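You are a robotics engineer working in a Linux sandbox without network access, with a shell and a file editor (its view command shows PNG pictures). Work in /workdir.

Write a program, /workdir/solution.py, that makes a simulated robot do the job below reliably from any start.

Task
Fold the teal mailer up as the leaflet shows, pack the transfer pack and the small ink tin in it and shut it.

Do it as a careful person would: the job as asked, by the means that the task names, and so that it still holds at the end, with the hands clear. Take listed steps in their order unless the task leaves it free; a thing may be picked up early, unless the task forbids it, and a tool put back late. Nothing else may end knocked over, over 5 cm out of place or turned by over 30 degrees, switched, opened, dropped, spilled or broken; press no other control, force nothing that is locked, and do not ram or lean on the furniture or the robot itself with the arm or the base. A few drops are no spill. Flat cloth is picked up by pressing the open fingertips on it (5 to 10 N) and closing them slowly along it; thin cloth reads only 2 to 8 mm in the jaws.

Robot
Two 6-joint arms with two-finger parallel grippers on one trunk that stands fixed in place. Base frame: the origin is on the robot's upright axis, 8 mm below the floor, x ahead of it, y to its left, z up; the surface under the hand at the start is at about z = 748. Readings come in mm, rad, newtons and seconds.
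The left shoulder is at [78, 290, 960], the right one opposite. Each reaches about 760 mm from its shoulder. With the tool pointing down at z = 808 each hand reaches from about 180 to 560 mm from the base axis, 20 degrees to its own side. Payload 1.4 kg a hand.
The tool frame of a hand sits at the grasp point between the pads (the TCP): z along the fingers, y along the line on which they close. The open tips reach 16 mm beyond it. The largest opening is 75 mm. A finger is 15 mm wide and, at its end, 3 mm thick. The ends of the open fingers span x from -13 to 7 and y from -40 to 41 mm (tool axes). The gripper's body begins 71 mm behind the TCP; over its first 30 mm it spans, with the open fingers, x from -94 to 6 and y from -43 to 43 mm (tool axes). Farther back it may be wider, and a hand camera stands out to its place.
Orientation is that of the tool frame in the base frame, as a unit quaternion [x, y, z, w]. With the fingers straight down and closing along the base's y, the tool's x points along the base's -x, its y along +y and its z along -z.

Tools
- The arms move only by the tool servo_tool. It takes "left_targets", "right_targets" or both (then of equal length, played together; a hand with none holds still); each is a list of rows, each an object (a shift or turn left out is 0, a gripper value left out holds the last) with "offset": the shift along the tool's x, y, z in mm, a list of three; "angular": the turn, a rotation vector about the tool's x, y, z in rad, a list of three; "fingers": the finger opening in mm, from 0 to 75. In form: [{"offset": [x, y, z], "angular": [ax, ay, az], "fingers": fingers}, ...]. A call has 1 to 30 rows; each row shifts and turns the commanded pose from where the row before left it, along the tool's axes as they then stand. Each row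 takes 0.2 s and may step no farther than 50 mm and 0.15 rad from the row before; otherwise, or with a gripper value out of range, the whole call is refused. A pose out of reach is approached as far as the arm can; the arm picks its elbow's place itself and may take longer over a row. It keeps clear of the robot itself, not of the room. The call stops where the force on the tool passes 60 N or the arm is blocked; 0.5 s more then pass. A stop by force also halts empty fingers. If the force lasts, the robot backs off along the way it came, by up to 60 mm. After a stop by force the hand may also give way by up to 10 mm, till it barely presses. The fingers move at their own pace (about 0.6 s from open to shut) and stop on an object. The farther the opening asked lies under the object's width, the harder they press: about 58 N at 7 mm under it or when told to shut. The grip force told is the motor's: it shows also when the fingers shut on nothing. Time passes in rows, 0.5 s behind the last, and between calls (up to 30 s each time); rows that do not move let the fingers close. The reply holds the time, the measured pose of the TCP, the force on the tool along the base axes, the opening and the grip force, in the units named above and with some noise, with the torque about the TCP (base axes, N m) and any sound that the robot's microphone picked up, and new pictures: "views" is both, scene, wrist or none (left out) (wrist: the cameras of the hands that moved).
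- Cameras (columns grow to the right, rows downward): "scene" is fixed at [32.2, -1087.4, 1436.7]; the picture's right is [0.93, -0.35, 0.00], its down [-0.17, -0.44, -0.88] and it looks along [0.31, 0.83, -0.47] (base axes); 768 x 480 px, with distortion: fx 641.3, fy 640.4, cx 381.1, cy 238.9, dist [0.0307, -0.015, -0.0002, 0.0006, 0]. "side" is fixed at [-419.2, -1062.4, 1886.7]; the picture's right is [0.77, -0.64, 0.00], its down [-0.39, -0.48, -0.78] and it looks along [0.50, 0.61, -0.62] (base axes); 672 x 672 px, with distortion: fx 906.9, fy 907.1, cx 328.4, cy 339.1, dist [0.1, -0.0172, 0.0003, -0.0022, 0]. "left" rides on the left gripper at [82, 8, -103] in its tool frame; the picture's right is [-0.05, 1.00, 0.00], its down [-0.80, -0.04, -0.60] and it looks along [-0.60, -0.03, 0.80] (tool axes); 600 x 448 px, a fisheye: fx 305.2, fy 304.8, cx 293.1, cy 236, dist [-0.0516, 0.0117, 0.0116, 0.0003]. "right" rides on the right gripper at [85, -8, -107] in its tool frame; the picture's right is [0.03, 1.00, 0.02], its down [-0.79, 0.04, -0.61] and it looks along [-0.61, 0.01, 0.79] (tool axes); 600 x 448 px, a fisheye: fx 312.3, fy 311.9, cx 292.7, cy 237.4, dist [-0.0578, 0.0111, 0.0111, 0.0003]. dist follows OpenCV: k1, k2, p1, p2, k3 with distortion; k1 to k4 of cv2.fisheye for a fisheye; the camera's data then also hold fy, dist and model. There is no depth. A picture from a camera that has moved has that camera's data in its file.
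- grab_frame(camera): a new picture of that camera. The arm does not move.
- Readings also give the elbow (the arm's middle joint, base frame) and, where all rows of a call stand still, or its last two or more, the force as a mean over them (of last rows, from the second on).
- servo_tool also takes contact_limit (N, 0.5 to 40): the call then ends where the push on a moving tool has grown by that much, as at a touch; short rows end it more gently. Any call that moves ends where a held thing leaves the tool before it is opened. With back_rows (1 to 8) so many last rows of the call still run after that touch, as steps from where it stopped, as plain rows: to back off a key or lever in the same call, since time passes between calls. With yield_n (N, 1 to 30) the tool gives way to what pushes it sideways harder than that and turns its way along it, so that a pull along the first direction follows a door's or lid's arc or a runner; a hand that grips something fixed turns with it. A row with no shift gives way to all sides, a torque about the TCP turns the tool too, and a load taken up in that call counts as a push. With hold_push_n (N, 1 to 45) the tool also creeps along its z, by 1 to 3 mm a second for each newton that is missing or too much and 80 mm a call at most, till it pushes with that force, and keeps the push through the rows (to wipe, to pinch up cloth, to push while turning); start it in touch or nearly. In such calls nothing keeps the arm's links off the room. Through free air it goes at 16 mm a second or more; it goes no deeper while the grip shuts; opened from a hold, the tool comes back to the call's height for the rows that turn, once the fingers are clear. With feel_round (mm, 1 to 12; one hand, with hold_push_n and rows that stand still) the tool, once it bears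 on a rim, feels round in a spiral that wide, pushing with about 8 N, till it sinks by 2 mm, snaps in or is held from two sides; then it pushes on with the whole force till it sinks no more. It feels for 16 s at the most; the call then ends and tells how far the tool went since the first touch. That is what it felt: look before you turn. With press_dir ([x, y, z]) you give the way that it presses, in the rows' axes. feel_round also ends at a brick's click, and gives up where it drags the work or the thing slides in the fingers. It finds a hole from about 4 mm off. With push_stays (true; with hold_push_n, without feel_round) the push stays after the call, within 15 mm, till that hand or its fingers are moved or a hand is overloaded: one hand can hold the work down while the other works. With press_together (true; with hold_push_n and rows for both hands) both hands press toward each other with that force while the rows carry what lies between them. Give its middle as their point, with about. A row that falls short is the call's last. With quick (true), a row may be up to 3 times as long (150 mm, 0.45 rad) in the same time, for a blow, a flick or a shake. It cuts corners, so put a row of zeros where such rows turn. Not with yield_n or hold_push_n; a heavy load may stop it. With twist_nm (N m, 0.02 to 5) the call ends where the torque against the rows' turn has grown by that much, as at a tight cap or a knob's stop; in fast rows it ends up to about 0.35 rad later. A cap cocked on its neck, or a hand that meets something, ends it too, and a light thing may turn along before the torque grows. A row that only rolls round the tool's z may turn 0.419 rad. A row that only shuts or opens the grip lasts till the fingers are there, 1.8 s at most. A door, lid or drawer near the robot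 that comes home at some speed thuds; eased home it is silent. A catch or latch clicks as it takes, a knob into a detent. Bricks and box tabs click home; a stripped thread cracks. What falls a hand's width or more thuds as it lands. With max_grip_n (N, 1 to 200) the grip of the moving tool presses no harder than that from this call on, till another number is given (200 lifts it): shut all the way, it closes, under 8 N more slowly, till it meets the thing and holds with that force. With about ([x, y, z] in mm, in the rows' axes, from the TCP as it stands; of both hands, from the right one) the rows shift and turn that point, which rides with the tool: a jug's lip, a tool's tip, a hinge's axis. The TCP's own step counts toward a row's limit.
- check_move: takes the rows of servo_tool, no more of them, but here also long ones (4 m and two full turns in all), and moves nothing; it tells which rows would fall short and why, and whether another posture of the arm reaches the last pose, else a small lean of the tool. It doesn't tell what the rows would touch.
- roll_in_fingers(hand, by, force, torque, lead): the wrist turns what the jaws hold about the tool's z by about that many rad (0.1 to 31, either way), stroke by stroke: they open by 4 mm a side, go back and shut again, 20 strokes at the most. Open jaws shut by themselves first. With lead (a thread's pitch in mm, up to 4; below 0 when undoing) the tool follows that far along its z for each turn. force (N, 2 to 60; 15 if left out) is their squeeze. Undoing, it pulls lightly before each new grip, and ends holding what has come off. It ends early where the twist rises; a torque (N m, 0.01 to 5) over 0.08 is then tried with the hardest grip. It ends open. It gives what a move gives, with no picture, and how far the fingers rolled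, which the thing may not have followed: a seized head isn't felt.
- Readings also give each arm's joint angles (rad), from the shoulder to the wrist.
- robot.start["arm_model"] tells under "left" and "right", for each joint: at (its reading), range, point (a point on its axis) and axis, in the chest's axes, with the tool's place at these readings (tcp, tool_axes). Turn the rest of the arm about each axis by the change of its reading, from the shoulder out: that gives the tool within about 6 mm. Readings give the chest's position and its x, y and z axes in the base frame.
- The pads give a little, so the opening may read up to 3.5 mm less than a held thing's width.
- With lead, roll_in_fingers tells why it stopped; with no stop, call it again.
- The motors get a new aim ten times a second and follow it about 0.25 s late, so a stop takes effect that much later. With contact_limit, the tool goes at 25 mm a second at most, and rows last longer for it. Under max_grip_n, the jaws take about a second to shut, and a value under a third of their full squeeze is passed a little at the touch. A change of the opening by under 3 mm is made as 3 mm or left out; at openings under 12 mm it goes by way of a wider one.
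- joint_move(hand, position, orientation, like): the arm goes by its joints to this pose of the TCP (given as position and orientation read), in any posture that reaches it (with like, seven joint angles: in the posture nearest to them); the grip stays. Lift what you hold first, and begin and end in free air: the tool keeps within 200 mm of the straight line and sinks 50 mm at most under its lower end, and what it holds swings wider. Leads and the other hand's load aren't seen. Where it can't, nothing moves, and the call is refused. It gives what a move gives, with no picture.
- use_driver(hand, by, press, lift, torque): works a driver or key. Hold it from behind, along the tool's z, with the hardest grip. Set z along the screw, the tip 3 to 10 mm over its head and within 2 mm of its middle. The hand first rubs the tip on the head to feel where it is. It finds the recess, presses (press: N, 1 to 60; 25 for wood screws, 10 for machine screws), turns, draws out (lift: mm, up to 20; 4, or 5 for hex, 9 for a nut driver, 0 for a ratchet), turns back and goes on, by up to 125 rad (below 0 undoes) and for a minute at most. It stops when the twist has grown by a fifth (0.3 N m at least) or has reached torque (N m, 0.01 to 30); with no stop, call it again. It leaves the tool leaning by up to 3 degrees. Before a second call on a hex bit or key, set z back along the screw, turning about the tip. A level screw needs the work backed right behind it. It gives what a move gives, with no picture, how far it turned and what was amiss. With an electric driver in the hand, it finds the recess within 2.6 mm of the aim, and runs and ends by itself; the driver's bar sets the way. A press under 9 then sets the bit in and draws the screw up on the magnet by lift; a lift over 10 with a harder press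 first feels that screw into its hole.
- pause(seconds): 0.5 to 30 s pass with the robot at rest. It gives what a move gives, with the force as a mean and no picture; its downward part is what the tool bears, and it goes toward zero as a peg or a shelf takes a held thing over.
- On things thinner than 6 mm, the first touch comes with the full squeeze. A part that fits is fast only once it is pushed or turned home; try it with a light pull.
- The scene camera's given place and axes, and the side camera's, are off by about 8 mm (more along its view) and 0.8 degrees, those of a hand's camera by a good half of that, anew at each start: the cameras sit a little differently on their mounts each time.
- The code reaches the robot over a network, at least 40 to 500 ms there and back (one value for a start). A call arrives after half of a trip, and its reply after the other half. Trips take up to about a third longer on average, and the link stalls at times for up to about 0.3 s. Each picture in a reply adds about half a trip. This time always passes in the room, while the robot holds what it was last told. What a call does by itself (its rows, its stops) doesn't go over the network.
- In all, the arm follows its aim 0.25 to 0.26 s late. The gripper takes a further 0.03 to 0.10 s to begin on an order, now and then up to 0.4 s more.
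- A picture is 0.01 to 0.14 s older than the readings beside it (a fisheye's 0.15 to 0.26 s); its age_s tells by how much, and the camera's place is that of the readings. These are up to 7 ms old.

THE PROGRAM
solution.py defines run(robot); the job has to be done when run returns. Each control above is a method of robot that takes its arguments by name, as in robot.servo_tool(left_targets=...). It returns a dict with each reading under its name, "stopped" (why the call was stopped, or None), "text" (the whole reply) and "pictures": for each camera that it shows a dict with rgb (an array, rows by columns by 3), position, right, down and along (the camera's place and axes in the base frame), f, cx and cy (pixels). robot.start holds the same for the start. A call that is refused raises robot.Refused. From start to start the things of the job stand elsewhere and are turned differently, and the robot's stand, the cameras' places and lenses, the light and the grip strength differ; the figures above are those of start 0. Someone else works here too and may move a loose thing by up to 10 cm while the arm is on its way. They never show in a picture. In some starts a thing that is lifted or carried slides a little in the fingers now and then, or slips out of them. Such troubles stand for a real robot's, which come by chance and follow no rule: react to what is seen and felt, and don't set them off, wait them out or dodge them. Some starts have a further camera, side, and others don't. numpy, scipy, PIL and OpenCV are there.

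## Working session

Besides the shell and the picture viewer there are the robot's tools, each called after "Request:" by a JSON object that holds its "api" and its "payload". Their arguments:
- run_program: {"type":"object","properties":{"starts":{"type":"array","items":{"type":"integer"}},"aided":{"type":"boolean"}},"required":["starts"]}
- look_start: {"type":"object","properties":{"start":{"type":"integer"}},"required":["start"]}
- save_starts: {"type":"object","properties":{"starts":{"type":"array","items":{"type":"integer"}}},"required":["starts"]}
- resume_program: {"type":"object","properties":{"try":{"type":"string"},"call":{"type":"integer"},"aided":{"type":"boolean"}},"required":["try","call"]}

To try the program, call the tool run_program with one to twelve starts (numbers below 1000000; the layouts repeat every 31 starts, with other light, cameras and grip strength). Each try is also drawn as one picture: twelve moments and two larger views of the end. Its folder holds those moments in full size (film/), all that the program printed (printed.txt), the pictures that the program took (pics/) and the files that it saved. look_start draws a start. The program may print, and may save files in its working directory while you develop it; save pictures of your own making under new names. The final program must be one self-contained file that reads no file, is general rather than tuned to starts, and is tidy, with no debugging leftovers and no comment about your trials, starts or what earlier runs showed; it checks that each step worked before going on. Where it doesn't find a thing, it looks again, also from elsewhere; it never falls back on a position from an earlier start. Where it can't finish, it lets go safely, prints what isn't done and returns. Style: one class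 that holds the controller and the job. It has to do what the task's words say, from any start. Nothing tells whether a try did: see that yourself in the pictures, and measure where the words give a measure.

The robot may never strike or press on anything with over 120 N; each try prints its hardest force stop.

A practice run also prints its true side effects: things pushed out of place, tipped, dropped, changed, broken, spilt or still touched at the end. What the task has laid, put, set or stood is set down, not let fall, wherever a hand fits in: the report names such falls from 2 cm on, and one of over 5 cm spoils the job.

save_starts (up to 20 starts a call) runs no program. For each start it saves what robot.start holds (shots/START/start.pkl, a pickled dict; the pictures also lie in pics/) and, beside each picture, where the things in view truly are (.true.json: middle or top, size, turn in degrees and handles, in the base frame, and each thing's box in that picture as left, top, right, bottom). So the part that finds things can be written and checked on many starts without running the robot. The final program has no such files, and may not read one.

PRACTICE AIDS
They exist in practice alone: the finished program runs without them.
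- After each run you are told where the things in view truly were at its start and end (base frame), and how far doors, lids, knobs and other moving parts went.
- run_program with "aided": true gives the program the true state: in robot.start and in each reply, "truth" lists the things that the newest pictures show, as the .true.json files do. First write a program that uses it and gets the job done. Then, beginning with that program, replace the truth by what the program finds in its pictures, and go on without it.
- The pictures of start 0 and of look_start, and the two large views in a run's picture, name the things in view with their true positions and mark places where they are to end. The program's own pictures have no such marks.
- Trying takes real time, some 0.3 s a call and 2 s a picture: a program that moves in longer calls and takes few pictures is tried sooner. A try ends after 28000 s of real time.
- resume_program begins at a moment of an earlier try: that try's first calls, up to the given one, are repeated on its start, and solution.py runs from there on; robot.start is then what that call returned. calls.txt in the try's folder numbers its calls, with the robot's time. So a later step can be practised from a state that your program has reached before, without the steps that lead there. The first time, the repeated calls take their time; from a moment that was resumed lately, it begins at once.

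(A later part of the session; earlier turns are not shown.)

```bash
cd /workdir && ls && wc -l src/*.py dev/*.py && cat src/p5_placing.py
```

```text
L
S
dev
pics
runs
shots
solution.py
src
start0
v
   270 src/p1_geometry.py
   310 src/p20_vision.py
   102 src/p21_tracking.py
    85 src/p22_strokes.py
   235 src/p3_motion.py
   145 src/p4_seeing.py
   219 src/p5_placing.py
   387 src/p6_folding.py
   131 src/p7_job.py
    29 dev/base.py
    11 dev/c1.py
    27 dev/c2.py
    28 dev/c3.py
    16 dev/c4.py
    28 dev/c5.py
    10 dev/c6.py
    31 dev/cam.py
    35 dev/chk.py
  1884 dev/core.py
    87 dev/dry.py
    11 dev/ed.py
    49 dev/exp.py
    61 dev/fit0.py
    52 dev/kin.py
   155 dev/lab.py
    19 dev/m1.py
     6 dev/mont.py
    23 dev/p.py
    17 dev/place.py
     9 dev/r1.py
     9 dev/r2.py
    12 dev/r3.py
    16 dev/r4.py
     9 dev/r5.py
    19 dev/r6.py
    12 dev/r7.py
    37 dev/t1.py
     6 dev/t10.py
    15 dev/t11.py
    14 dev/t12.py
    14 dev/t13.py
    14 dev/t14.py
     9 dev/t15.py
    10 dev/t16.py
    12 dev/t17.py
    12 dev/t18.py
    10 dev/t2.py
    17 dev/t3.py
    31 dev/t4.py
     8 dev/t5.py
    20 dev/t6.py
     7 dev/t7.py
    10 dev/t8.py
    24 dev/t9.py
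    12 dev/tools_summary.py
    12 dev/whole.py
    10 dev/window.py
    30 dev/x_crank.py
    22 dev/x_ear.py
    26 dev/x_front.py
    14 dev/x_front2.py
    13 dev/x_pry.py
    13 dev/x_zfold.py
  4971 total

    # ---------------------------------------------------------- the pack and the tin

    def table(self):
        return self.floor[2, 3] - HALF_CARD

    def reaches(self, hand, *stances):
        farther = shift(*(-5 * heading(self.homeward(hand, stances[0].pose[:3, 3])[0])))
        return all(self.solve(hand, farther @ stance.pose, self.easy_posture(hand, stance))[1] < 1 for stance in stances)

    def spot(self, views):
        """Notes where the pack and the tin lie, by the pictures that agree and see them from nearest."""
        seen = {}
        for view in views:
            for name, things in things_in(view, self.table()).items():
                seen.setdefault(name, []).extend((t, np.linalg.norm(t.centre - view["pose"][:3, 3]) ** -3) for t in things
                                                 if min(self.homeward(hand, t.centre)[1] for hand in HANDS) < 700)
        for name, things in seen.items():
            if things:
                self.things[name] = max(things, key=lambda a: a[1] + sum(w for t, w in things if np.linalg.norm(t.centre - a[0].centre) < 30))[0]

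    def grasp(self, hand, name, upright):
        """Open fingers on the table, astride a thing, as upright as the arm's reach allows; None if it is out of reach."""
        thing = self.things[name]
        home = self.homeward(hand, thing.centre)[0]
        best = home + 0.2 * wrap(yaw_of(self.goal[hand].pose) - home)
        sides = sorted((thing.yaw, thing.yaw + 180), key=lambda side: abs(wrap(side - best))) if name == PACK else [home]
        for lean in (0, 9, 18) if upright else (0, 9, 18, -10, 26, 34):
            for side in sides:
                stance = Stance(pose(aim(side, lean, side), thing.centre), 75, -UP)
                if self.reaches(hand, stance, raised(stance, 40)):
                    return stance

    def rake(self, hand, name):
        """Draws a thing a little nearer with both fingertips behind it."""
        def at(beyond, push=(0, 0, 0)):
            return Stance(pose(aim(home, 36, home), thing.centre - beyond * heading(home)), 34, np.array(push))

        thing = self.things[name]
        home, reach = self.homeward(hand, thing.centre)
        start, end, pull = min(thing.length / 2 + 16, 635 - reach), thing.width / 2 - 45, 2 * (heading(home) - UP)
        self.travel(hand, raised(at(start), 45))
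        self.go(hand, at(start), at(start, -2 * UP), at(start - 10, pull), at(end, pull), at(end + 4), raised(at(end + 10), 50), step=12)
        self.things[name] = thing._replace(centre=thing.centre + 50 * heading(home))

    def pick(self, name, upright=False):
        """Takes a thing off the table. Returns the hand, and its pose in the thing's frame."""
        for _ in range(6):
            hand, expected = self.nearer_hand(name), self.things[name].centre
            home = self.homeward(hand, expected)[0]
            planned = self.grasp(hand, name, upright)
            self.travel(hand, raised(planned or Stance(pose(aim(home, 30, home), expected), 75, -UP), 60))
            self.settle()
            del self.things[name]
            self.spot([self.view(hand)])
            if name in self.things and np.linalg.norm(self.things[name].centre - expected) < 20:
                stance = self.grasp(hand, name, upright)
                if stance and planned:
                    break
                if not stance:
                    self.rake(hand, name)
        else:
            raise RuntimeError(f"the {name} wasn't found under the hand")
        thing = self.things.pop(name)
        self.go(hand, raised(stance, 30))
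        self.go(hand, pushing(stance, 0), pushing(stance, 2.5), pushing(stance, 2.5), step=10)
        height = (self.tip(hand) - stance.pose)[2, 3]
        if height > 11:
            raise RuntimeError(f"a finger came down on the {name}")
        stance = raised(stance, height + 3)
        self.go(hand, stance, stance)
        self.shut_on(hand, THING_GRIP)
        side = yaw_of(stance.pose)
        held = inv(flat_pose(*thing.centre, side)) @ self.tip(hand)
        held[1, 3], held[2, 3] = 0, held[2, 3] - height
        self.source = hand, self.goal[hand]
        self.go(hand, raised(self.goal[hand], 22), step=15, sliding=0)
        self.check_held(hand)
        return hand, held, thing

    def shut_on(self, hand, force):
        state = self.aimed[hand], self.lag[hand], self.command[hand], self.goal[hand]._replace(opening=0)
        self.play({hand: [({"fingers": 0}, state)] + [({}, state)] * 3}, {"max_grip_n": force})

    def check_held(self, hand):
        if not 40 < self.width(hand) < 68:
            raise RuntimeError(f"the {hand} hand doesn't hold what it should")

    def put_back(self):
        """Returns a thing that is still in the fingers to where it was taken from."""
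        (hand, stance), self.source = self.source, None
        self.check_held(hand)
        height = (self.goal[hand].pose - stance.pose)[2, 3]
        clear = 80 if np.linalg.norm((self.goal[hand].pose - self.floor)[:2, 3]) < 170 else 20
        self.go(hand, raised(self.goal[hand], max(0, clear - height))._replace(opening=0), raised(stance, clear), step=22, slack=60)
        self.set_down(hand, raised(stance, -3))

    def set_down(self, hand, *stances):
        """Lowers what a hand holds till it bears on what is under it, and lets go."""
        last = stances[-1]._replace(push=-2 * UP)
        self.go(hand, *stances, last, last, step=12, sliding=0)
        free = Stance(pose(last.pose[:3, :3], (*last.pose[:2, 3], self.tip(hand)[2, 3] + 1)), self.width(hand) + 9, np.zeros(3))
        self.goal[hand], self.source = last._replace(opening=self.width(hand)), None
        self.go(hand, free, free, free, raised(free, 25), raised(free, 85), step=20, max_grip_n=200)

    def in_way(self, clear):
        return [name for name, thing in self.things.items() if look_up(clear, [thing.centre])[0] < thing.length / 2]

    def set_aside(self, name, clear):
        """Moves a thing to the nearest spot of the table that a chart gives as clear."""
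        hand, thing, grid = self.nearer_hand(name), self.things[name], table_grid(self.table(), CELL)
        reach = np.linalg.norm((grid - self.chain[hand]["point"][0])[..., :2], axis=2)
        spare = np.min([clear - 12, self.ground - 15, self.room - 20], 0) - thing.length / 2
        cost = np.linalg.norm(grid - thing.centre, axis=2) + 4 * np.maximum(np.abs(reach - 340) - 100, 0) - 20 * np.minimum(spare, 0)
        spot = grid.reshape(-1, 3)[(cost + 1e4 * (grid[..., 0] < 250)).argmin()]
        hand, held, thing = self.pick(name)
        side = self.homeward(hand, spot)[0]
        down = Stance(flat_pose(*spot, side) @ held, 0, np.zeros(3))
        self.go(hand, raised(down, 20), step=22, slack=40, sliding=0)
        self.set_down(hand, down)
        self.things[name] = thing._replace(centre=spot, yaw=side)

    def nearer_hand(self, name):
        if name not in self.things:
            self.search(name)
        return min(HANDS, key=lambda hand: self.homeward(hand, self.things[name].centre)[1])

    def put_in(self, name, x, aside):
        """Sets a thing down in the open box at a place along its width, coming down a little aside of that."""
        def at(x, y, z):
            frame = self.floor @ flat_pose(x, y, z + HALF_CARD, 90 - 90 * SIDE[hand])
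            return Stance(frame @ held, 0, np.zeros(3))

        if self.homeward(self.nearer_hand(name), self.things[name].centre)[1] > 490:
            self.set_aside(name, distance_from(draw_blank([self.floor])))
        self.park(OTHER[self.nearer_hand(name)])
        hand, held, _ = self.pick(name, upright=True)
        self.go(hand, at(215 * SIDE[hand], -25, 28), at(185 * SIDE[hand], -25, 78), at(x + aside, -15, 78), step=25, slack=60, sliding=0)
        self.check_held(hand)
        self.set_down(hand, at(x + aside, 1, 70), at(x + aside, 1, 8), at(x, 1, 4), at(x, 1, 0))

    # ---------------------------------------------------------- placing the mailer

    def work_place(self):
        """The place nearest to the handiest one where the blank has room and its floor lies on the table."""
        def cost(place):
            crowded = max(0, 10 - look_up(self.room, apply(place, RIM)).min())
            over = max(0, 4 - look_up(self.ground, apply(place, np.c_[PANELS["floor"][3], np.zeros(4)])).min())
            return np.linalg.norm(place[:2, 3] - (WORK_X, 0)) + 3 * abs(yaw_of(place) + 90) + 3 * crowded + 1.2 * over

        return min((flat_pose(WORK_X + x, y, self.floor[2, 3], yaw) for x in range(-8, 9, 4) for y in range(-30, 31, 15)
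                    for yaw in (-96, -93, -90, -87, -84)), key=cost)

    def astray(self):
        """How far the mailer is from its work place. Ahead and back count most, as the arms' reach is tight there."""
        x, y = (self.floor - self.target)[:2, 3]
        return max(abs(x), 0.7 * abs(y), 2.7 * abs(wrap(yaw_of(self.floor) - yaw_of(self.target))))

    def slide(self, cage, places):
        """Slides the blank through some places with the fingertips in two of its seats, learning from their lag how hard to push."""
        def at(hand, place, out=0, push=(0, 0, 0)):
            point = apply(place, SEATS[seats[hand], :3] + out * WAYS_OUT[seats[hand]]) + height[hand] * UP
            home, reach = self.homeward(hand, point)
            return Stance(pose(aim(home, sliding_lean(reach), home), point), 0, np.array(push))

        def way(hand):
            return np.array([apply(place, SEATS[seats[hand], :3]) for place in places])

        def onward(hand):
            return unit(np.gradient(way(hand), axis=0))

        def along(hand):
            pushes = drag[hand] * onward(hand) + 1.8 * unit(way(OTHER[hand]) - way(hand)) - 3 * UP
            return [at(hand, place, 0, push) for place, push in zip(places, pushes)]

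        seats, height, drag = dict(zip(HANDS, CAGES[cage])), dict.fromkeys(HANDS, 0), dict.fromkeys(HANDS, 3.0)
        self.move({hand: [raised(at(hand, places[0], 16), 65)] for hand in HANDS}, slack=40)
        self.settle()
        for hand in HANDS:
            self.sight(hand)
        if apart(self.floor, places[0]) > 25:
            return
        first, last, places = self.floor, places[-1], [self.floor, *places[1:]]
        self.move({hand: [raised(at(hand, first, 15), 18)] for hand in HANDS})
        self.move({hand: [at(hand, first, 15, -force * UP) for force in (0, 7, 7)] for hand in HANDS}, 14)
        height = {hand: (self.tip(hand) - self.goal[hand].pose)[2, 3] for hand in HANDS}
        self.move({hand: [at(hand, first, 15, -3 * UP), at(hand, first, 0, -3 * UP - 5 * first[:3, :3] @ WAYS_OUT[seat])]
                   for hand, seat in seats.items()}, 6)
        for stage in np.array_split(np.arange(len(places)), 1 + len(places) // 4):
            self.move({hand: [along(hand)[k] for k in stage] for hand in HANDS}, 14)
            for hand in HANDS:
                lag = (self.goal[hand].pose - self.tip(hand))[:3, 3]
                height[hand] -= np.clip(lag[2], -0.7, 3)
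                drag[hand] = np.clip(drag[hand] + 0.12 * lag @ onward(hand)[stage[-1]], 0.5, 8)
        self.move({hand: [along(hand)[-1]] * 3 + [at(hand, last), raised(at(hand, last, 5), 25)] for hand in HANDS}, 14, slack=20)
        self.floor = last

    def place_blank(self):
        """Turns the blank's front to the robot, with the pack and the tin out of its way."""
        shoulders, doubts = [self.chain[hand]["point"][0] for hand in HANDS], 1.5 * (SEATS[CAGES, 4].min(1) < 20)
        for count in range(14):
            strokes = [] if self.astray() < 9 + count else plan_strokes(self.floor, self.target, shoulders, self.ground, self.room, doubts)
            swept = draw_blank([self.floor] + [place for _, places in strokes for place in places])
            clear = np.minimum(distance_from(swept) - 25, distance_from(draw_blank([self.target])) - 50)
            in_way, before = self.in_way(clear), self.floor
            if not in_way and not strokes:
                break
            try:
                if in_way:
                    self.set_aside(in_way[0], clear)
                else:
                    self.slide(*strokes[0])
            except self.failures as trouble:
                self.recover(trouble)
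            self.find_blank()
            if not in_way and apart(self.floor, before) < apart(self.floor, strokes[0][1][-1]) / 2:
                doubts[strokes[0][0]] += 1
        if self.astray() > 35:
            raise RuntimeError("the blank couldn't be brought within reach of both hands")
```

```bash
cd /workdir && cat src/p20_vision.py src/p4_seeing.py
```

```text
# ------------------------------------------------------------------ pictures

AGAINST_ROOM, CUT_EDGE, SHADE_STEP = range(3)         # how a panel's edge shows
GRID_CORNER, CELL = np.array([0.0, -850.0]), 6.0      # the grid in which the table is charted


def camera_pose(picture):
    u, _, vt = np.linalg.svd(np.array([picture["right"], picture["down"], picture["along"]], float).T)
    return pose(u @ vt, picture["position"])


def project(view, points, camera=None):
    c = apply(inv(view["pose"] if camera is None else camera), points)
    d = view["dist"]
    if view["model"] == "fisheye":
        r = np.maximum(np.hypot(c[..., 0], c[..., 1]), 1e-9)
        angle = np.arctan2(r, c[..., 2])
        a2 = np.minimum(angle, 1.4) ** 2
        scale = angle * (1 + a2 * (d[0] + a2 * (d[1] + a2 * (d[2] + a2 * d[3])))) / r
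        x, y = c[..., 0] * scale, c[..., 1] * scale
    else:
        z = np.maximum(c[..., 2], 1.0)
        a, b = c[..., 0] / z, c[..., 1] / z
        r2 = np.minimum(a * a + b * b, 1.5)
        k = 1 + r2 * (d[0] + r2 * (d[1] + r2 * d[4]))
        x = a * k + 2 * d[2] * a * b + d[3] * (r2 + 2 * a * a)
        y = b * k + d[2] * (r2 + 2 * b * b) + 2 * d[3] * a * b
    return np.clip(np.stack([view["f"] * x + view["cx"], view["fy"] * y + view["cy"]], -1), -1e4, 1e4)


def sample(image, uv):
    """Values of an image at an array of pixel positions; zero outside it."""
    grid = uv.astype(np.float32).reshape(len(uv), -1, 2)
    return cv2.remap(image, grid[..., 0], grid[..., 1], cv2.INTER_LINEAR).reshape(uv.shape[:-1] + image.shape[2:])


def make_view(picture, camera, hulls=(), balls=()):
    """A picture ready for measuring: its colours, its tealness, and where the robot doesn't hide it."""
    view = {k: picture[k] for k in ("f", "fy", "cx", "cy", "dist", "model")}
    rgb = cv2.GaussianBlur(picture["rgb"].astype(np.float32), (0, 0), 0.7)
    chroma = rgb[..., 1] + rgb[..., 2] - 2 * rgb[..., 0]
    view.update(pose=camera, rgb=rgb, chroma=chroma, teal=chroma / (rgb.sum(-1) + 20))
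    clear = np.zeros(rgb.shape[:2], np.uint8)
    clear[3:-3, 3:-3] = 1
    if view["model"] == "fisheye":
        rows, columns = np.indices(clear.shape)
        clear[np.hypot(columns - view["cx"], rows - view["cy"]) > 1.02 * view["f"]] = 0
    for hull in hulls:
        dense = np.concatenate([(s * hull[:, None] + (1 - s) * hull[None]).reshape(-1, 3) for s in (0.25, 0.5)])
        cv2.fillConvexPoly(clear, cv2.convexHull(project(view, dense).astype(np.int32)), 0)
    for *centre, radius in balls:
        ahead = apply(inv(camera), centre)
        if ahead[2] > 0:
            u, v = project(view, centre)
            cv2.circle(clear, (int(u), int(v)), int(view["f"] * np.arcsin(min(1, radius / np.linalg.norm(ahead)))), 0, -1)
    view["clear"] = cv2.erode(clear, np.ones((11, 11), np.uint8)).astype(np.float32)
    view["evidence"] = view["clear"] * np.where(view["teal"] > 0.24, 1, np.where(rgb.sum(-1) > 230, -1, -0.4)).astype(np.float32)
    return view


def outline_in(view, poses, numbers=np.arange(len(EDGE_PANEL))):
    """The edge samples that should show: numbers, points in the blank, pixels, normals, and how each shows."""
    eye = view["pose"][:3, 3]
    t = np.array(list(poses.values()))[EDGE_PANEL[numbers]]
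    back = eye - np.einsum("nij,nj->ni", t[:, :3, :3], EDGE_POINT[numbers]) - t[:, :3, 3]
    distance, facing = np.linalg.norm(back, axis=1), (unit(back) * t[:, :3, 2]).sum(1)
    local = EDGE_POINT[numbers] + np.sign(facing)[:, None] * HALF_CARD * UP
    points = np.einsum("nij,nj->ni", t[:, :3, :3], local) + t[:, :3, 3]
    out = np.einsum("nij,nj->ni", t[:, :3, :3], EDGE_OUT[numbers])
    along = np.cross(t[:, :3, 2], out)
    aside = unit(np.cross(along, points - eye))
    aside *= (np.sign((aside * out).sum(1)) * distance / view["f"])[:, None]
    probes = np.r_[points - 2.5 * aside, points + 0.7 * aside, points + 3 * aside + 2 * unit(aside)]
    within, *beyond = (card_depth(poses, eye, probes).reshape(3, -1) - 1) * distance
    kind = np.where(np.min(beyond, 0) == np.inf, AGAINST_ROOM, np.where((unit(back) * out).sum(1) > 0.25, CUT_EDGE, SHADE_STEP))
    shown = (np.abs(facing) > 0.12) & (np.min(beyond, 0) > 12) & (np.abs(within) < np.where(kind == AGAINST_ROOM, np.inf, 14))
    uv = project(view, points)
    tangent = project(view, points + along) - uv
    normal = unit(np.c_[tangent[:, 1], -tangent[:, 0]])
    normal *= np.sign(((project(view, points + aside) - uv) * normal).sum(1))[:, None]
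    shown &= sample(view["clear"], uv) > 0.99
    return numbers[shown], local[shown], uv[shown], normal[shown], kind[shown]


def find_edges(view, uv, normal, kind, reach):
    """Along each normal, the offset in pixels to where a panel's teal ends; NaN where it doesn't."""
    if not len(uv):
        return np.zeros(0)
    s, kind = np.arange(-reach - 3, reach + 3.01, 0.5), kind[:, None]
    grid = uv[:, None] + s[None, :, None] * normal[:, None]
    teal, chroma, clear = (sample(view[k], grid) for k in ("teal", "chroma", "clear"))
    drop = chroma[:, 5:-7] - chroma[:, 7:-5]
    drop = np.where(kind == SHADE_STEP, np.abs(drop), drop)
    ends = np.where(kind == AGAINST_ROOM, teal[:, 12:] < 0.45 * teal[:, :-12],
                    (drop > 3 + 0.08 * chroma[:, 6:-6]) & (np.abs(s[6:-6]) <= 5))
    score = drop * ends * (teal[:, :-12] > 0.2) * (clear[:, 12:] > 0.99) * (1 - 0.5 * np.abs(s[6:-6]) / reach)
    rows, k = np.arange(len(uv)), np.clip(score.argmax(1), 1, drop.shape[1] - 2)
    a, b, c = drop[rows, k - 1], drop[rows, k], drop[rows, k + 1]
    offset = s[k + 6] + 0.25 * np.clip((a - c) / np.minimum(a - 2 * b + c, -1e-3), -2, 2)
    return np.where(score[rows, k] > 3, offset, np.nan)


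def fit_mailer(views, floor, angles, spread, loose=None, slack=(0.35, 1.6), reaches=(12, 8, 5, 3, 2)):
    """Pulls the model's outline onto the pictures' edges.

    spread: how far the floor may be off (x, y, z, yaw); loose: the same for creases, by name;
    slack: the same for each camera (degrees, mm).
    """
    loose = loose or {}
    own = 4 + len(loose)
    sigma = np.r_[spread, list(loose.values()), np.tile([slack[0] * DEG] * 3 + [slack[1]] * 3 + [0.3], len(views))]

    def state(z):
        x = z * sigma
        bent = {**angles, **{name: angles[name] + a for name, a in zip(loose, x[4:own])}}
        rest = x[own:].reshape(-1, 7)
        return floor @ flat_pose(*x[:4]), bent, [v["pose"] @ twist(r) for v, r in zip(views, rest)], rest[:, 6]

    def misses(z, found):
        where, bent, cameras, bleed = state(z)
        poses = np.array(list(panel_poses(where, bent).values()))
        parts = []
        for view, camera, b, (numbers, local, target, normal) in zip(views, cameras, bleed, found):
            t = poses[EDGE_PANEL[numbers]]
            points = np.einsum("nij,nj->ni", t[:, :3, :3], local) + t[:, :3, 3]
            parts.append(((project(view, points, camera) - target) * normal).sum(1) + b)
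        return np.concatenate(parts)

    z, eye = np.zeros(len(sigma)), np.eye(len(sigma))
    for reach in reaches:
        where, bent, cameras, _ = state(z)
        poses, found, expected = panel_poses(where, bent), [], []
        for view, camera in zip(views, cameras):
            numbers, local, uv, normal, kind = outline_in({**view, "pose": camera}, poses)
            offset = find_edges(view, uv, normal, kind, reach)
            ok = np.isfinite(offset)
            found.append((numbers[ok], local[ok], uv[ok] + offset[ok, None] * normal[ok], normal[ok]))
            expected.append(numbers[ok | (kind != SHADE_STEP)])
        scale = max(0.7, reach / 4)
        for _ in range(3):
            r = misses(z, found)
            j = np.array([(misses(z + 1e-3 * e, found) - r) / 1e-3 for e in eye]).T
            step = np.zeros(len(z))
            for _ in range(4):
                w = 1 / (scale ** 2 + (r + j @ step) ** 2) / 2
                information = j.T @ (j * w[:, None]) + eye
                step = -np.linalg.solve(information, j.T @ (w * r) + z)
            z = z + step
    where, bent, cameras, _ = state(z)
    matched = np.concatenate([f[0] for f in found])[np.abs(misses(z, found)) < 1.6]
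    hits, due = (np.bincount(EDGE_PANEL[n], minlength=len(PANELS)) for n in (matched, np.concatenate(expected)))
    covariance = np.linalg.inv(information) * np.outer(sigma, sigma)
    return {"floor": where, "angles": bent, "cameras": cameras, "covariance": covariance,
            "hits": dict(zip(PANELS, hits)), "due": dict(zip(PANELS, due)),
            "count": hits.sum(), "share": hits.sum() / max(due.sum(), 1)}


def table_grid(z, cell):
    """Points of the table's plane in front of the robot, rows along x and columns along y."""
    x, y = np.meshgrid(np.arange(0, 1100, cell), np.arange(0, 1600, cell), indexing="ij")
    return np.stack([x + GRID_CORNER[0], y + GRID_CORNER[1], np.full(x.shape, z)], -1)


def search_blank(view, z):
    """The flat blank's best rough place in a picture, and how much of it is seen there (0 to 1)."""
    grid, half = table_grid(z, CELL), 54
    evidence = np.pad(sample(view["evidence"], project(view, grid)), half)
    best = (0.0, None)
    for yaw in range(0, 360, 4):
        shape = np.zeros((2 * half + 1,) * 2, np.float32)
        for _, _, _, outline in PANELS.values():
            corners = outline @ rot([0, 0, yaw * DEG])[:2, :2].T / CELL + half
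            cv2.fillConvexPoly(shape, np.round(corners[:, ::-1] * 16).astype(np.int32), 1.0, shift=4)
        _, score, _, (column, row) = cv2.minMaxLoc(cv2.matchTemplate(evidence, shape / shape.sum(), cv2.TM_CCORR))
        if score > best[0]:
            best = (score, flat_pose(*grid[row, column], yaw))
    return best[::-1]


def sight_blank(view, floor, rough):
    """The camera's pose in the flat blank's frame, with a weight matrix; None if the blank doesn't fit."""
    fit = fit_mailer([view], floor, dict.fromkeys(PANELS, 0.0), [1e-3] * 4, slack=(4, 25),
                     reaches=(30, 22, 14, 8, 5, 3, 2, 2) if rough else (16, 10, 5, 3, 2, 2))
    if fit["count"] < 70 or fit["share"] < 0.65:
        return None
    covariance = fit["covariance"][4:10, 4:10] + np.diag([(0.15 * DEG) ** 2] * 3 + [0.7 ** 2] * 3)
    return inv(floor) @ fit["cameras"][0], np.linalg.cholesky(np.linalg.inv(covariance)).T


# ------------------------------------------------------------------ the table and the things on it

Thing = namedtuple("Thing", "centre yaw length width")
PACK, TIN = "transfer pack", "small ink tin"
THING_HEIGHT = 18.0
THING_SIZES = {PACK: ((84, 124), (43, 69), (0.85, 1.01)), TIN: ((41, 68), (40, 65), (0.68, 0.89))}  # length, width, fill


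def on_plane(view, uv, z):
    """Where the rays through a fisheye's pixels meet a level plane."""
    xy = (uv - (view["cx"], view["cy"])) / (view["f"], view["fy"])
    angles = np.linspace(0, 1.4, 100)
    angle = np.interp(np.linalg.norm(xy, axis=1), angles * np.polyval([*view["dist"][::-1], 1], angles ** 2), angles)
    rays = np.c_[unit(xy) * np.sin(angle)[:, None], np.cos(angle)] @ view["pose"][:3, :3].T
    return view["pose"][:3, 3] + rays * (z - view["pose"][2, 3]) / np.minimum(rays[:, 2:], -0.05)


def off_table_colour(view, z):
    """How each pixel's two hues and its brightness differ from the bare table's; the table stays within 1."""
    def terms(uv):
        u, v = np.moveaxis((uv - (view["cx"], view["cy"])) / view["f"], -1, 0)
        return np.stack([np.full(u.shape, 5.0), u, v, u * u, u * v, v * v], -1)

    red, green, blue = np.moveaxis(np.log(view["rgb"] + 8), -1, 0)
    colour = np.dstack([(red - green) / 0.06, (green - blue) / 0.09, green / 1.8])
    grid = table_grid(z, 10.0).reshape(-1, 3)
    grid = grid[(np.abs(grid[:, 0] - 480) < 220) & (np.abs(grid[:, 1]) < 650) & (unit(view["pose"][:3, 3] - grid)[:, 2] > 0.4)]
    uv = project(view, grid)
    uv = uv[(sample(view["clear"], uv) > 0.99) & (sample(view["teal"], uv) < 0.1)]
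    if len(uv) < 30:
        return np.zeros(colour.shape)
    seen, a, shading = sample(colour, uv), terms(uv), np.zeros((6, 3))
    few = seen[::1 + len(seen) // 300]
    usual = few[(np.linalg.norm(few[:, None] - few, axis=2) < 0.5).sum(1).argmax()]
    for _ in range(4):
        near = np.linalg.norm(seen - usual - a @ shading, axis=1) < 0.8
        shading = np.linalg.solve(a[near].T @ a[near] + 2 * np.eye(6), a[near].T @ (seen[near] - usual))
    off = colour - usual - terms(np.dstack(np.indices(red.shape)[::-1])) @ shading
    off[..., :2] /= 1 - 1.8 * np.clip(off[..., 2:], -0.6, 0)    # shadows have a hue of their own
    return off


def disc(size):
    return cv2.getStructuringElement(cv2.MORPH_ELLIPSE, (size, size))


def things_in(view, z):
    """The pack and the tin, where they show whole in a hand's picture, lying at a height."""
    odd = (np.linalg.norm(off_table_colour(view, z), axis=2) > 1.05) & (view["teal"] < 0.17)
    odd = cv2.morphologyEx(odd.astype(np.uint8), cv2.MORPH_OPEN, disc(3))
    contours = cv2.findContours(cv2.morphologyEx(odd, cv2.MORPH_CLOSE, disc(5)), cv2.RETR_LIST, cv2.CHAIN_APPROX_NONE)[0]
    for contour in contours:
        if cv2.contourArea(on_plane(view, contour[:, 0], z)[:, :2].astype(np.float32)) < 14000:
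            cv2.drawContours(odd, [contour], 0, 1, -1)
    count, labels, stats, _ = cv2.connectedComponentsWithStats(cv2.morphologyEx(odd, cv2.MORPH_OPEN, disc(9)))
    found = {}
    for label in np.flatnonzero((stats[:, 4] > 250) & (stats[:, 4] < 45000)):
        uv = cv2.findContours((labels == label).astype(np.uint8), cv2.RETR_EXTERNAL, cv2.CHAIN_APPROX_NONE)[0][0][:, 0]
        foot, top = (cv2.convexHull(on_plane(view, uv, z + h)[:, :2].astype(np.float32)) for h in (2, THING_HEIGHT))
        area, outline = cv2.intersectConvexConvex(foot, top)
        if area < 900 or sample(view["clear"], uv).mean() < 0.9:
            continue
        centre, sides, yaw = cv2.minAreaRect(outline)
        for name, limits in THING_SIZES.items():
            if all(low < x < high for x, (low, high) in zip((max(sides), min(sides), area / np.prod(sides)), limits)):
                found.setdefault(name, []).append(Thing(np.r_[centre, z], yaw + 90 * (sides[1] > sides[0]), max(sides), min(sides)))
    return found


def draw_blank(floors):
    """The cells of the table's grid that the flat blank covers at any of some places."""
    grid = table_grid(0, CELL)
    cells = np.zeros(grid.shape[:2], np.uint8)
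    for floor in floors:
        for _, _, _, outline in PANELS.values():
            corners = (outline @ floor[:2, :2].T + floor[:2, 3] - grid[0, 0, :2]) / CELL
            cv2.fillConvexPoly(cells, np.round(corners[:, ::-1] * 16).astype(np.int32), 1, shift=4)
    return cells > 0


def distance_from(cells):
    """Each cell's distance from a region of the grid; below zero inside it."""
    outside, inside = (cv2.distanceTransform(c.astype(np.uint8), cv2.DIST_L2, cv2.DIST_MASK_PRECISE) for c in (~cells, cells))
    return np.float32(CELL) * np.where(cells, 0.5 - inside, outside - 0.5)


def look_up(chart, points):
    return map_coordinates(chart, np.moveaxis((np.asarray(points)[..., :2] - GRID_CORNER) / CELL, -1, 0), order=1, mode="nearest")


def behind_edge(grid, votes):
    """How far each cell lies behind the table's near edge: the straight line that best parts the votes for and against."""
    near, lines = (np.abs(grid[..., 1]) < 600) & (np.abs(grid[..., 0] - 350) < 250), []
    for turn in range(-40, 41):
        depth = grid @ heading(turn)
        order = np.argsort(depth[near])
        before = np.cumsum(votes[near][order])
        lines.append((before.min(), depth - depth[near][order][before.argmin()]))
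    return min(lines, key=lambda line: line[0])[1]


def chart_table(views, floor, things):
    """Two charts of the table: how far each cell is from its edge, and from whatever else stands on it."""
    grid = table_grid(floor[2, 3] - HALF_CARD, CELL)
    votes = np.zeros(grid.shape[:2])
    for view in views:
        uv, steep = project(view, grid), unit(view["pose"][:3, 3] - grid)[..., 2]
        bare = sample(np.linalg.norm(off_table_colour(view, grid[0, 0, 2]), axis=2).astype(np.float32), uv) < 1.05
        votes += np.where(bare, 1.0, -0.7) * (sample(view["clear"], uv) > 0.99) * steep ** 2
    bare = cv2.morphologyEx((votes > 0).astype(np.uint8), cv2.MORPH_CLOSE, disc(5))
    loose = distance_from(draw_blank([floor])) < 14
    for thing in things:
        loose |= np.linalg.norm(grid - thing.centre, axis=2) < thing.length / 2 + 35
    behind = behind_edge(grid, np.clip(votes, -1, 1) * ~loose)
    bare[behind < 0] = 0
    labels = cv2.connectedComponents(cv2.morphologyEx(bare | loose, cv2.MORPH_OPEN, disc(9)))[1]
    free = labels == np.median(labels[loose])
    top = cv2.fillConvexPoly(np.zeros_like(bare), cv2.convexHull(cv2.findNonZero(bare * (free & ~loose))), 1) > 0
    return distance_from(~top), distance_from(((behind > 70) & ~free) | (grid[..., 0] < 100))

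    # ---------------------------------------------------------- seeing

    def camera(self, hand, q, errors):
        return true_tip(self.chain[hand], errors, q) @ self.mount[hand] @ twist(errors[16:])

    def view(self, name):
        """A new picture of a resting hand's camera, with the arms masked out. In free air, the arm's droop is learnt too."""
        picture = self.robot.grab_frame(camera=name)["pictures"][name]
        if not self.goal[name].push.any():
            self.droop[name] += 0.2 * np.clip(self.aimed[name] - self.joints(name), -0.015, 0.015)
        hulls, balls = [], []
        for hand in HANDS:
            q, errors = self.joints(hand), self.errors[hand]
            hulls += [apply(self.tip(hand), finger_hull(side, self.width(hand))) for side in (-1, 1)]
            arm = arm_balls(self.chain[hand], q + joint_error(self.chain[hand], errors, q))
            arm[:, :3] = apply(twist(errors[10:16]), arm[:, :3])
            balls += list(arm[:-3] if hand == name else arm)
        view = make_view(picture, self.camera(name, self.joints(name), self.errors[name]), hulls, balls)
        return {**view, "hand": name, "joints": self.joints(name)}

    def settle(self):
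        self.reply = self.robot.pause(seconds=0.5)

    def sight(self, hand, anew=False):
        """Measures a hand's camera against the flat blank, and learns the arm's errors from it."""
        view = self.view(hand)
        self.views.append(view)
        known = sum(s[0] == hand for s in self.sightings)
        seen = sight_blank(view, self.floor, known < 4 or anew) if known else None
        if seen is None:
            guess, score = search_blank(view, self.floor[2, 3] if self.placements else TABLE_Z)
            seen = sight_blank(view, guess, True) if score > 0.35 else None
        if seen is None:
            return False
        found = view["pose"] @ inv(seen[0])
        if not self.placements or anew or (known and apart(found, self.floor) > (12 if known >= 4 else 40)):
            self.placements.append([*found[:2, 3], yaw_of(found)])
        self.sightings.append((hand, len(self.placements) - 1, self.joints(hand), *seen))
        self.adjust()
        return True

    def adjust(self):
        """Fits both arms' errors, the table's height and the blank's places to all sightings."""
        count = len(self.placements)
        mean = np.r_[ERROR_MEAN, ERROR_MEAN, TABLE_Z, np.ravel(self.placements)]
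        spread = np.r_[ERROR_SPREAD, ERROR_SPREAD, TABLE_Z_SPREAD, [300, 300, 90] * count]
        x = np.r_[self.errors["left"], self.errors["right"], mean[44:]]

        def miss(own, hand, q, camera, weight):
            e = inv(flat_pose(own[23], own[24], own[22], own[25]) @ camera) @ self.camera(hand, q, own[:22])
            return weight @ np.r_[rotvec(e), e[:3, 3]]

        for _ in range(2):
            r, j = np.zeros((len(self.sightings), 6)), np.zeros((len(self.sightings), 6, len(x)))
            for n, (hand, place, *seen) in enumerate(self.sightings):
                own = np.r_[22 * HANDS.index(hand) + np.arange(22), 44, 45 + 3 * place + np.arange(3)]
                r[n] = miss(x[own], hand, *seen)
                j[n][:, own] = np.array([miss(x[own] + d, hand, *seen) - r[n] for d in np.diag(spread[own] * 1e-4)]).T / 1e-4
            trust = np.ones(len(r))
            for _ in range(4):
                information = np.einsum("n,nia,nib->ab", trust, j, j) + np.eye(len(x))
                step = -np.linalg.solve(information, np.einsum("n,nia,ni->a", trust, j, r) + (x - mean) / spread)
                trust = 1 / (1 + ((r + j @ step) ** 2).sum(1) / 30)
            x = x + step * spread
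        self.errors = {"left": x[:22], "right": x[22:44]}
        for hand in HANDS:
            self.goal[hand] = self.goal[hand]._replace(pose=true_tip(self.chain[hand], self.errors[hand], self.aimed[hand]))
        self.placements = x[45:].reshape(-1, 3).tolist()
        self.floor = flat_pose(x[-3], x[-2], x[44], x[-1])

    def look_out(self, left, right, roll=0):
        self.move({hand: [self.lookout(hand, turn, roll)] for hand, turn in zip(HANDS, (left, right))})
        self.settle()

    def survey(self):
        """Looks over the table: finds the blank, the pack and the tin, the table's edge and what else stands there."""
        for hand in HANDS:
            self.jump(hand, self.lookout(hand, 45))
        for count, lookout in enumerate(LOOKOUTS):
            if count < 4 or min(sum(s[0] == hand for s in self.sightings) for hand in HANDS) < 2:
                with suppress(*self.failures):
                    self.look_out(*lookout)
                for hand in HANDS:
                    self.sight(hand)
        if not self.sightings:
            raise RuntimeError("the flat mailer wasn't found")
        views = [{**view, "pose": self.camera(view["hand"], view["joints"], self.errors[view["hand"]])} for view in self.views]
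        self.spot(views)
        self.ground, self.room = chart_table(views, self.floor, self.things.values())
        self.target = self.work_place()

    def find_blank(self):
        """Measures the blank again after it may have moved."""
        for turns in ((40, 40), (10, 10), (65, 0), (0, 65)):
            self.look_out(*turns)
            first = self.sight("left", True)
            if self.sight("right", not first) or first:
                return self.spot(self.views[-2:])
        raise RuntimeError("the flat mailer was lost from sight")

    def search(self, name):
        for lookout in LOOKOUTS:
            self.look_out(*lookout)
            self.spot([self.view(hand) for hand in HANDS])
            if name in self.things:
                return
        raise RuntimeError(f"the {name} wasn't found")

    def overview(self, hand):
        return self.stance(hand, (150, -20, 175), aim(-65, 12, -60))

    def look(self, *hands, at=(), earlier=()):
        """Measures the mailer from above with one hand's camera, or with both after letting go of it."""
        if not hands:
            self.let_go()
        self.move({hand: [self.overview(hand)] for hand in hands or HANDS}, 45, slack=60)
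        self.measure(hands or HANDS, at, earlier)

    def look_at_side(self, hand):
        """Measures a side wall with the camera on its side, from straight above it and from outside."""
        self.go(hand, self.stance(hand, (112, 10, 170), aim(-105, 12, -80)), step=45, slack=60)
        self.settle()
        self.look(hand, at=[f"{hand} wall"], earlier=[self.view(hand)])

    def measure(self, hands, parts, earlier=()):
        """Finds the mailer's place and folds from where the hands are, searching for the named parts."""
        self.settle()
        self.views = [*earlier, *map(self.view, hands)]
        fit = track(self.views, self.floor, self.angles, parts, self.locked)
        if fit["share"] < 0.6 or fit["count"] < 30:
            raise RuntimeError("the mailer isn't where it was")
        self.floor, self.angles = fit["floor"], fit["angles"]

    def calibrate(self):
        """Shows each hand's camera the flat blank from postures like those of the work."""
        postures = [((150, -40, 120), (-90, 40, 0)), ((130, 90, 140), (-70, 55, -30)), ((70, 40, 200), (-60, 30, -70)),
                    ((60, 20, 150), (-10, 45, -90)), ((70, -10, 110), (25, 10, -60)), ((40, 0, 130), (-10, 25, 0)),
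                    ((-10, -40, 130), (-130, 20, 0)), ((80, -70, 110), (-90, 0, 0))]
        for hand in HANDS:
            self.park(OTHER[hand])
            for point, tool in postures:
                self.go(hand, self.stance(hand, point, aim(*tool)), slack=40)
                self.settle()
                self.sight(hand)
```

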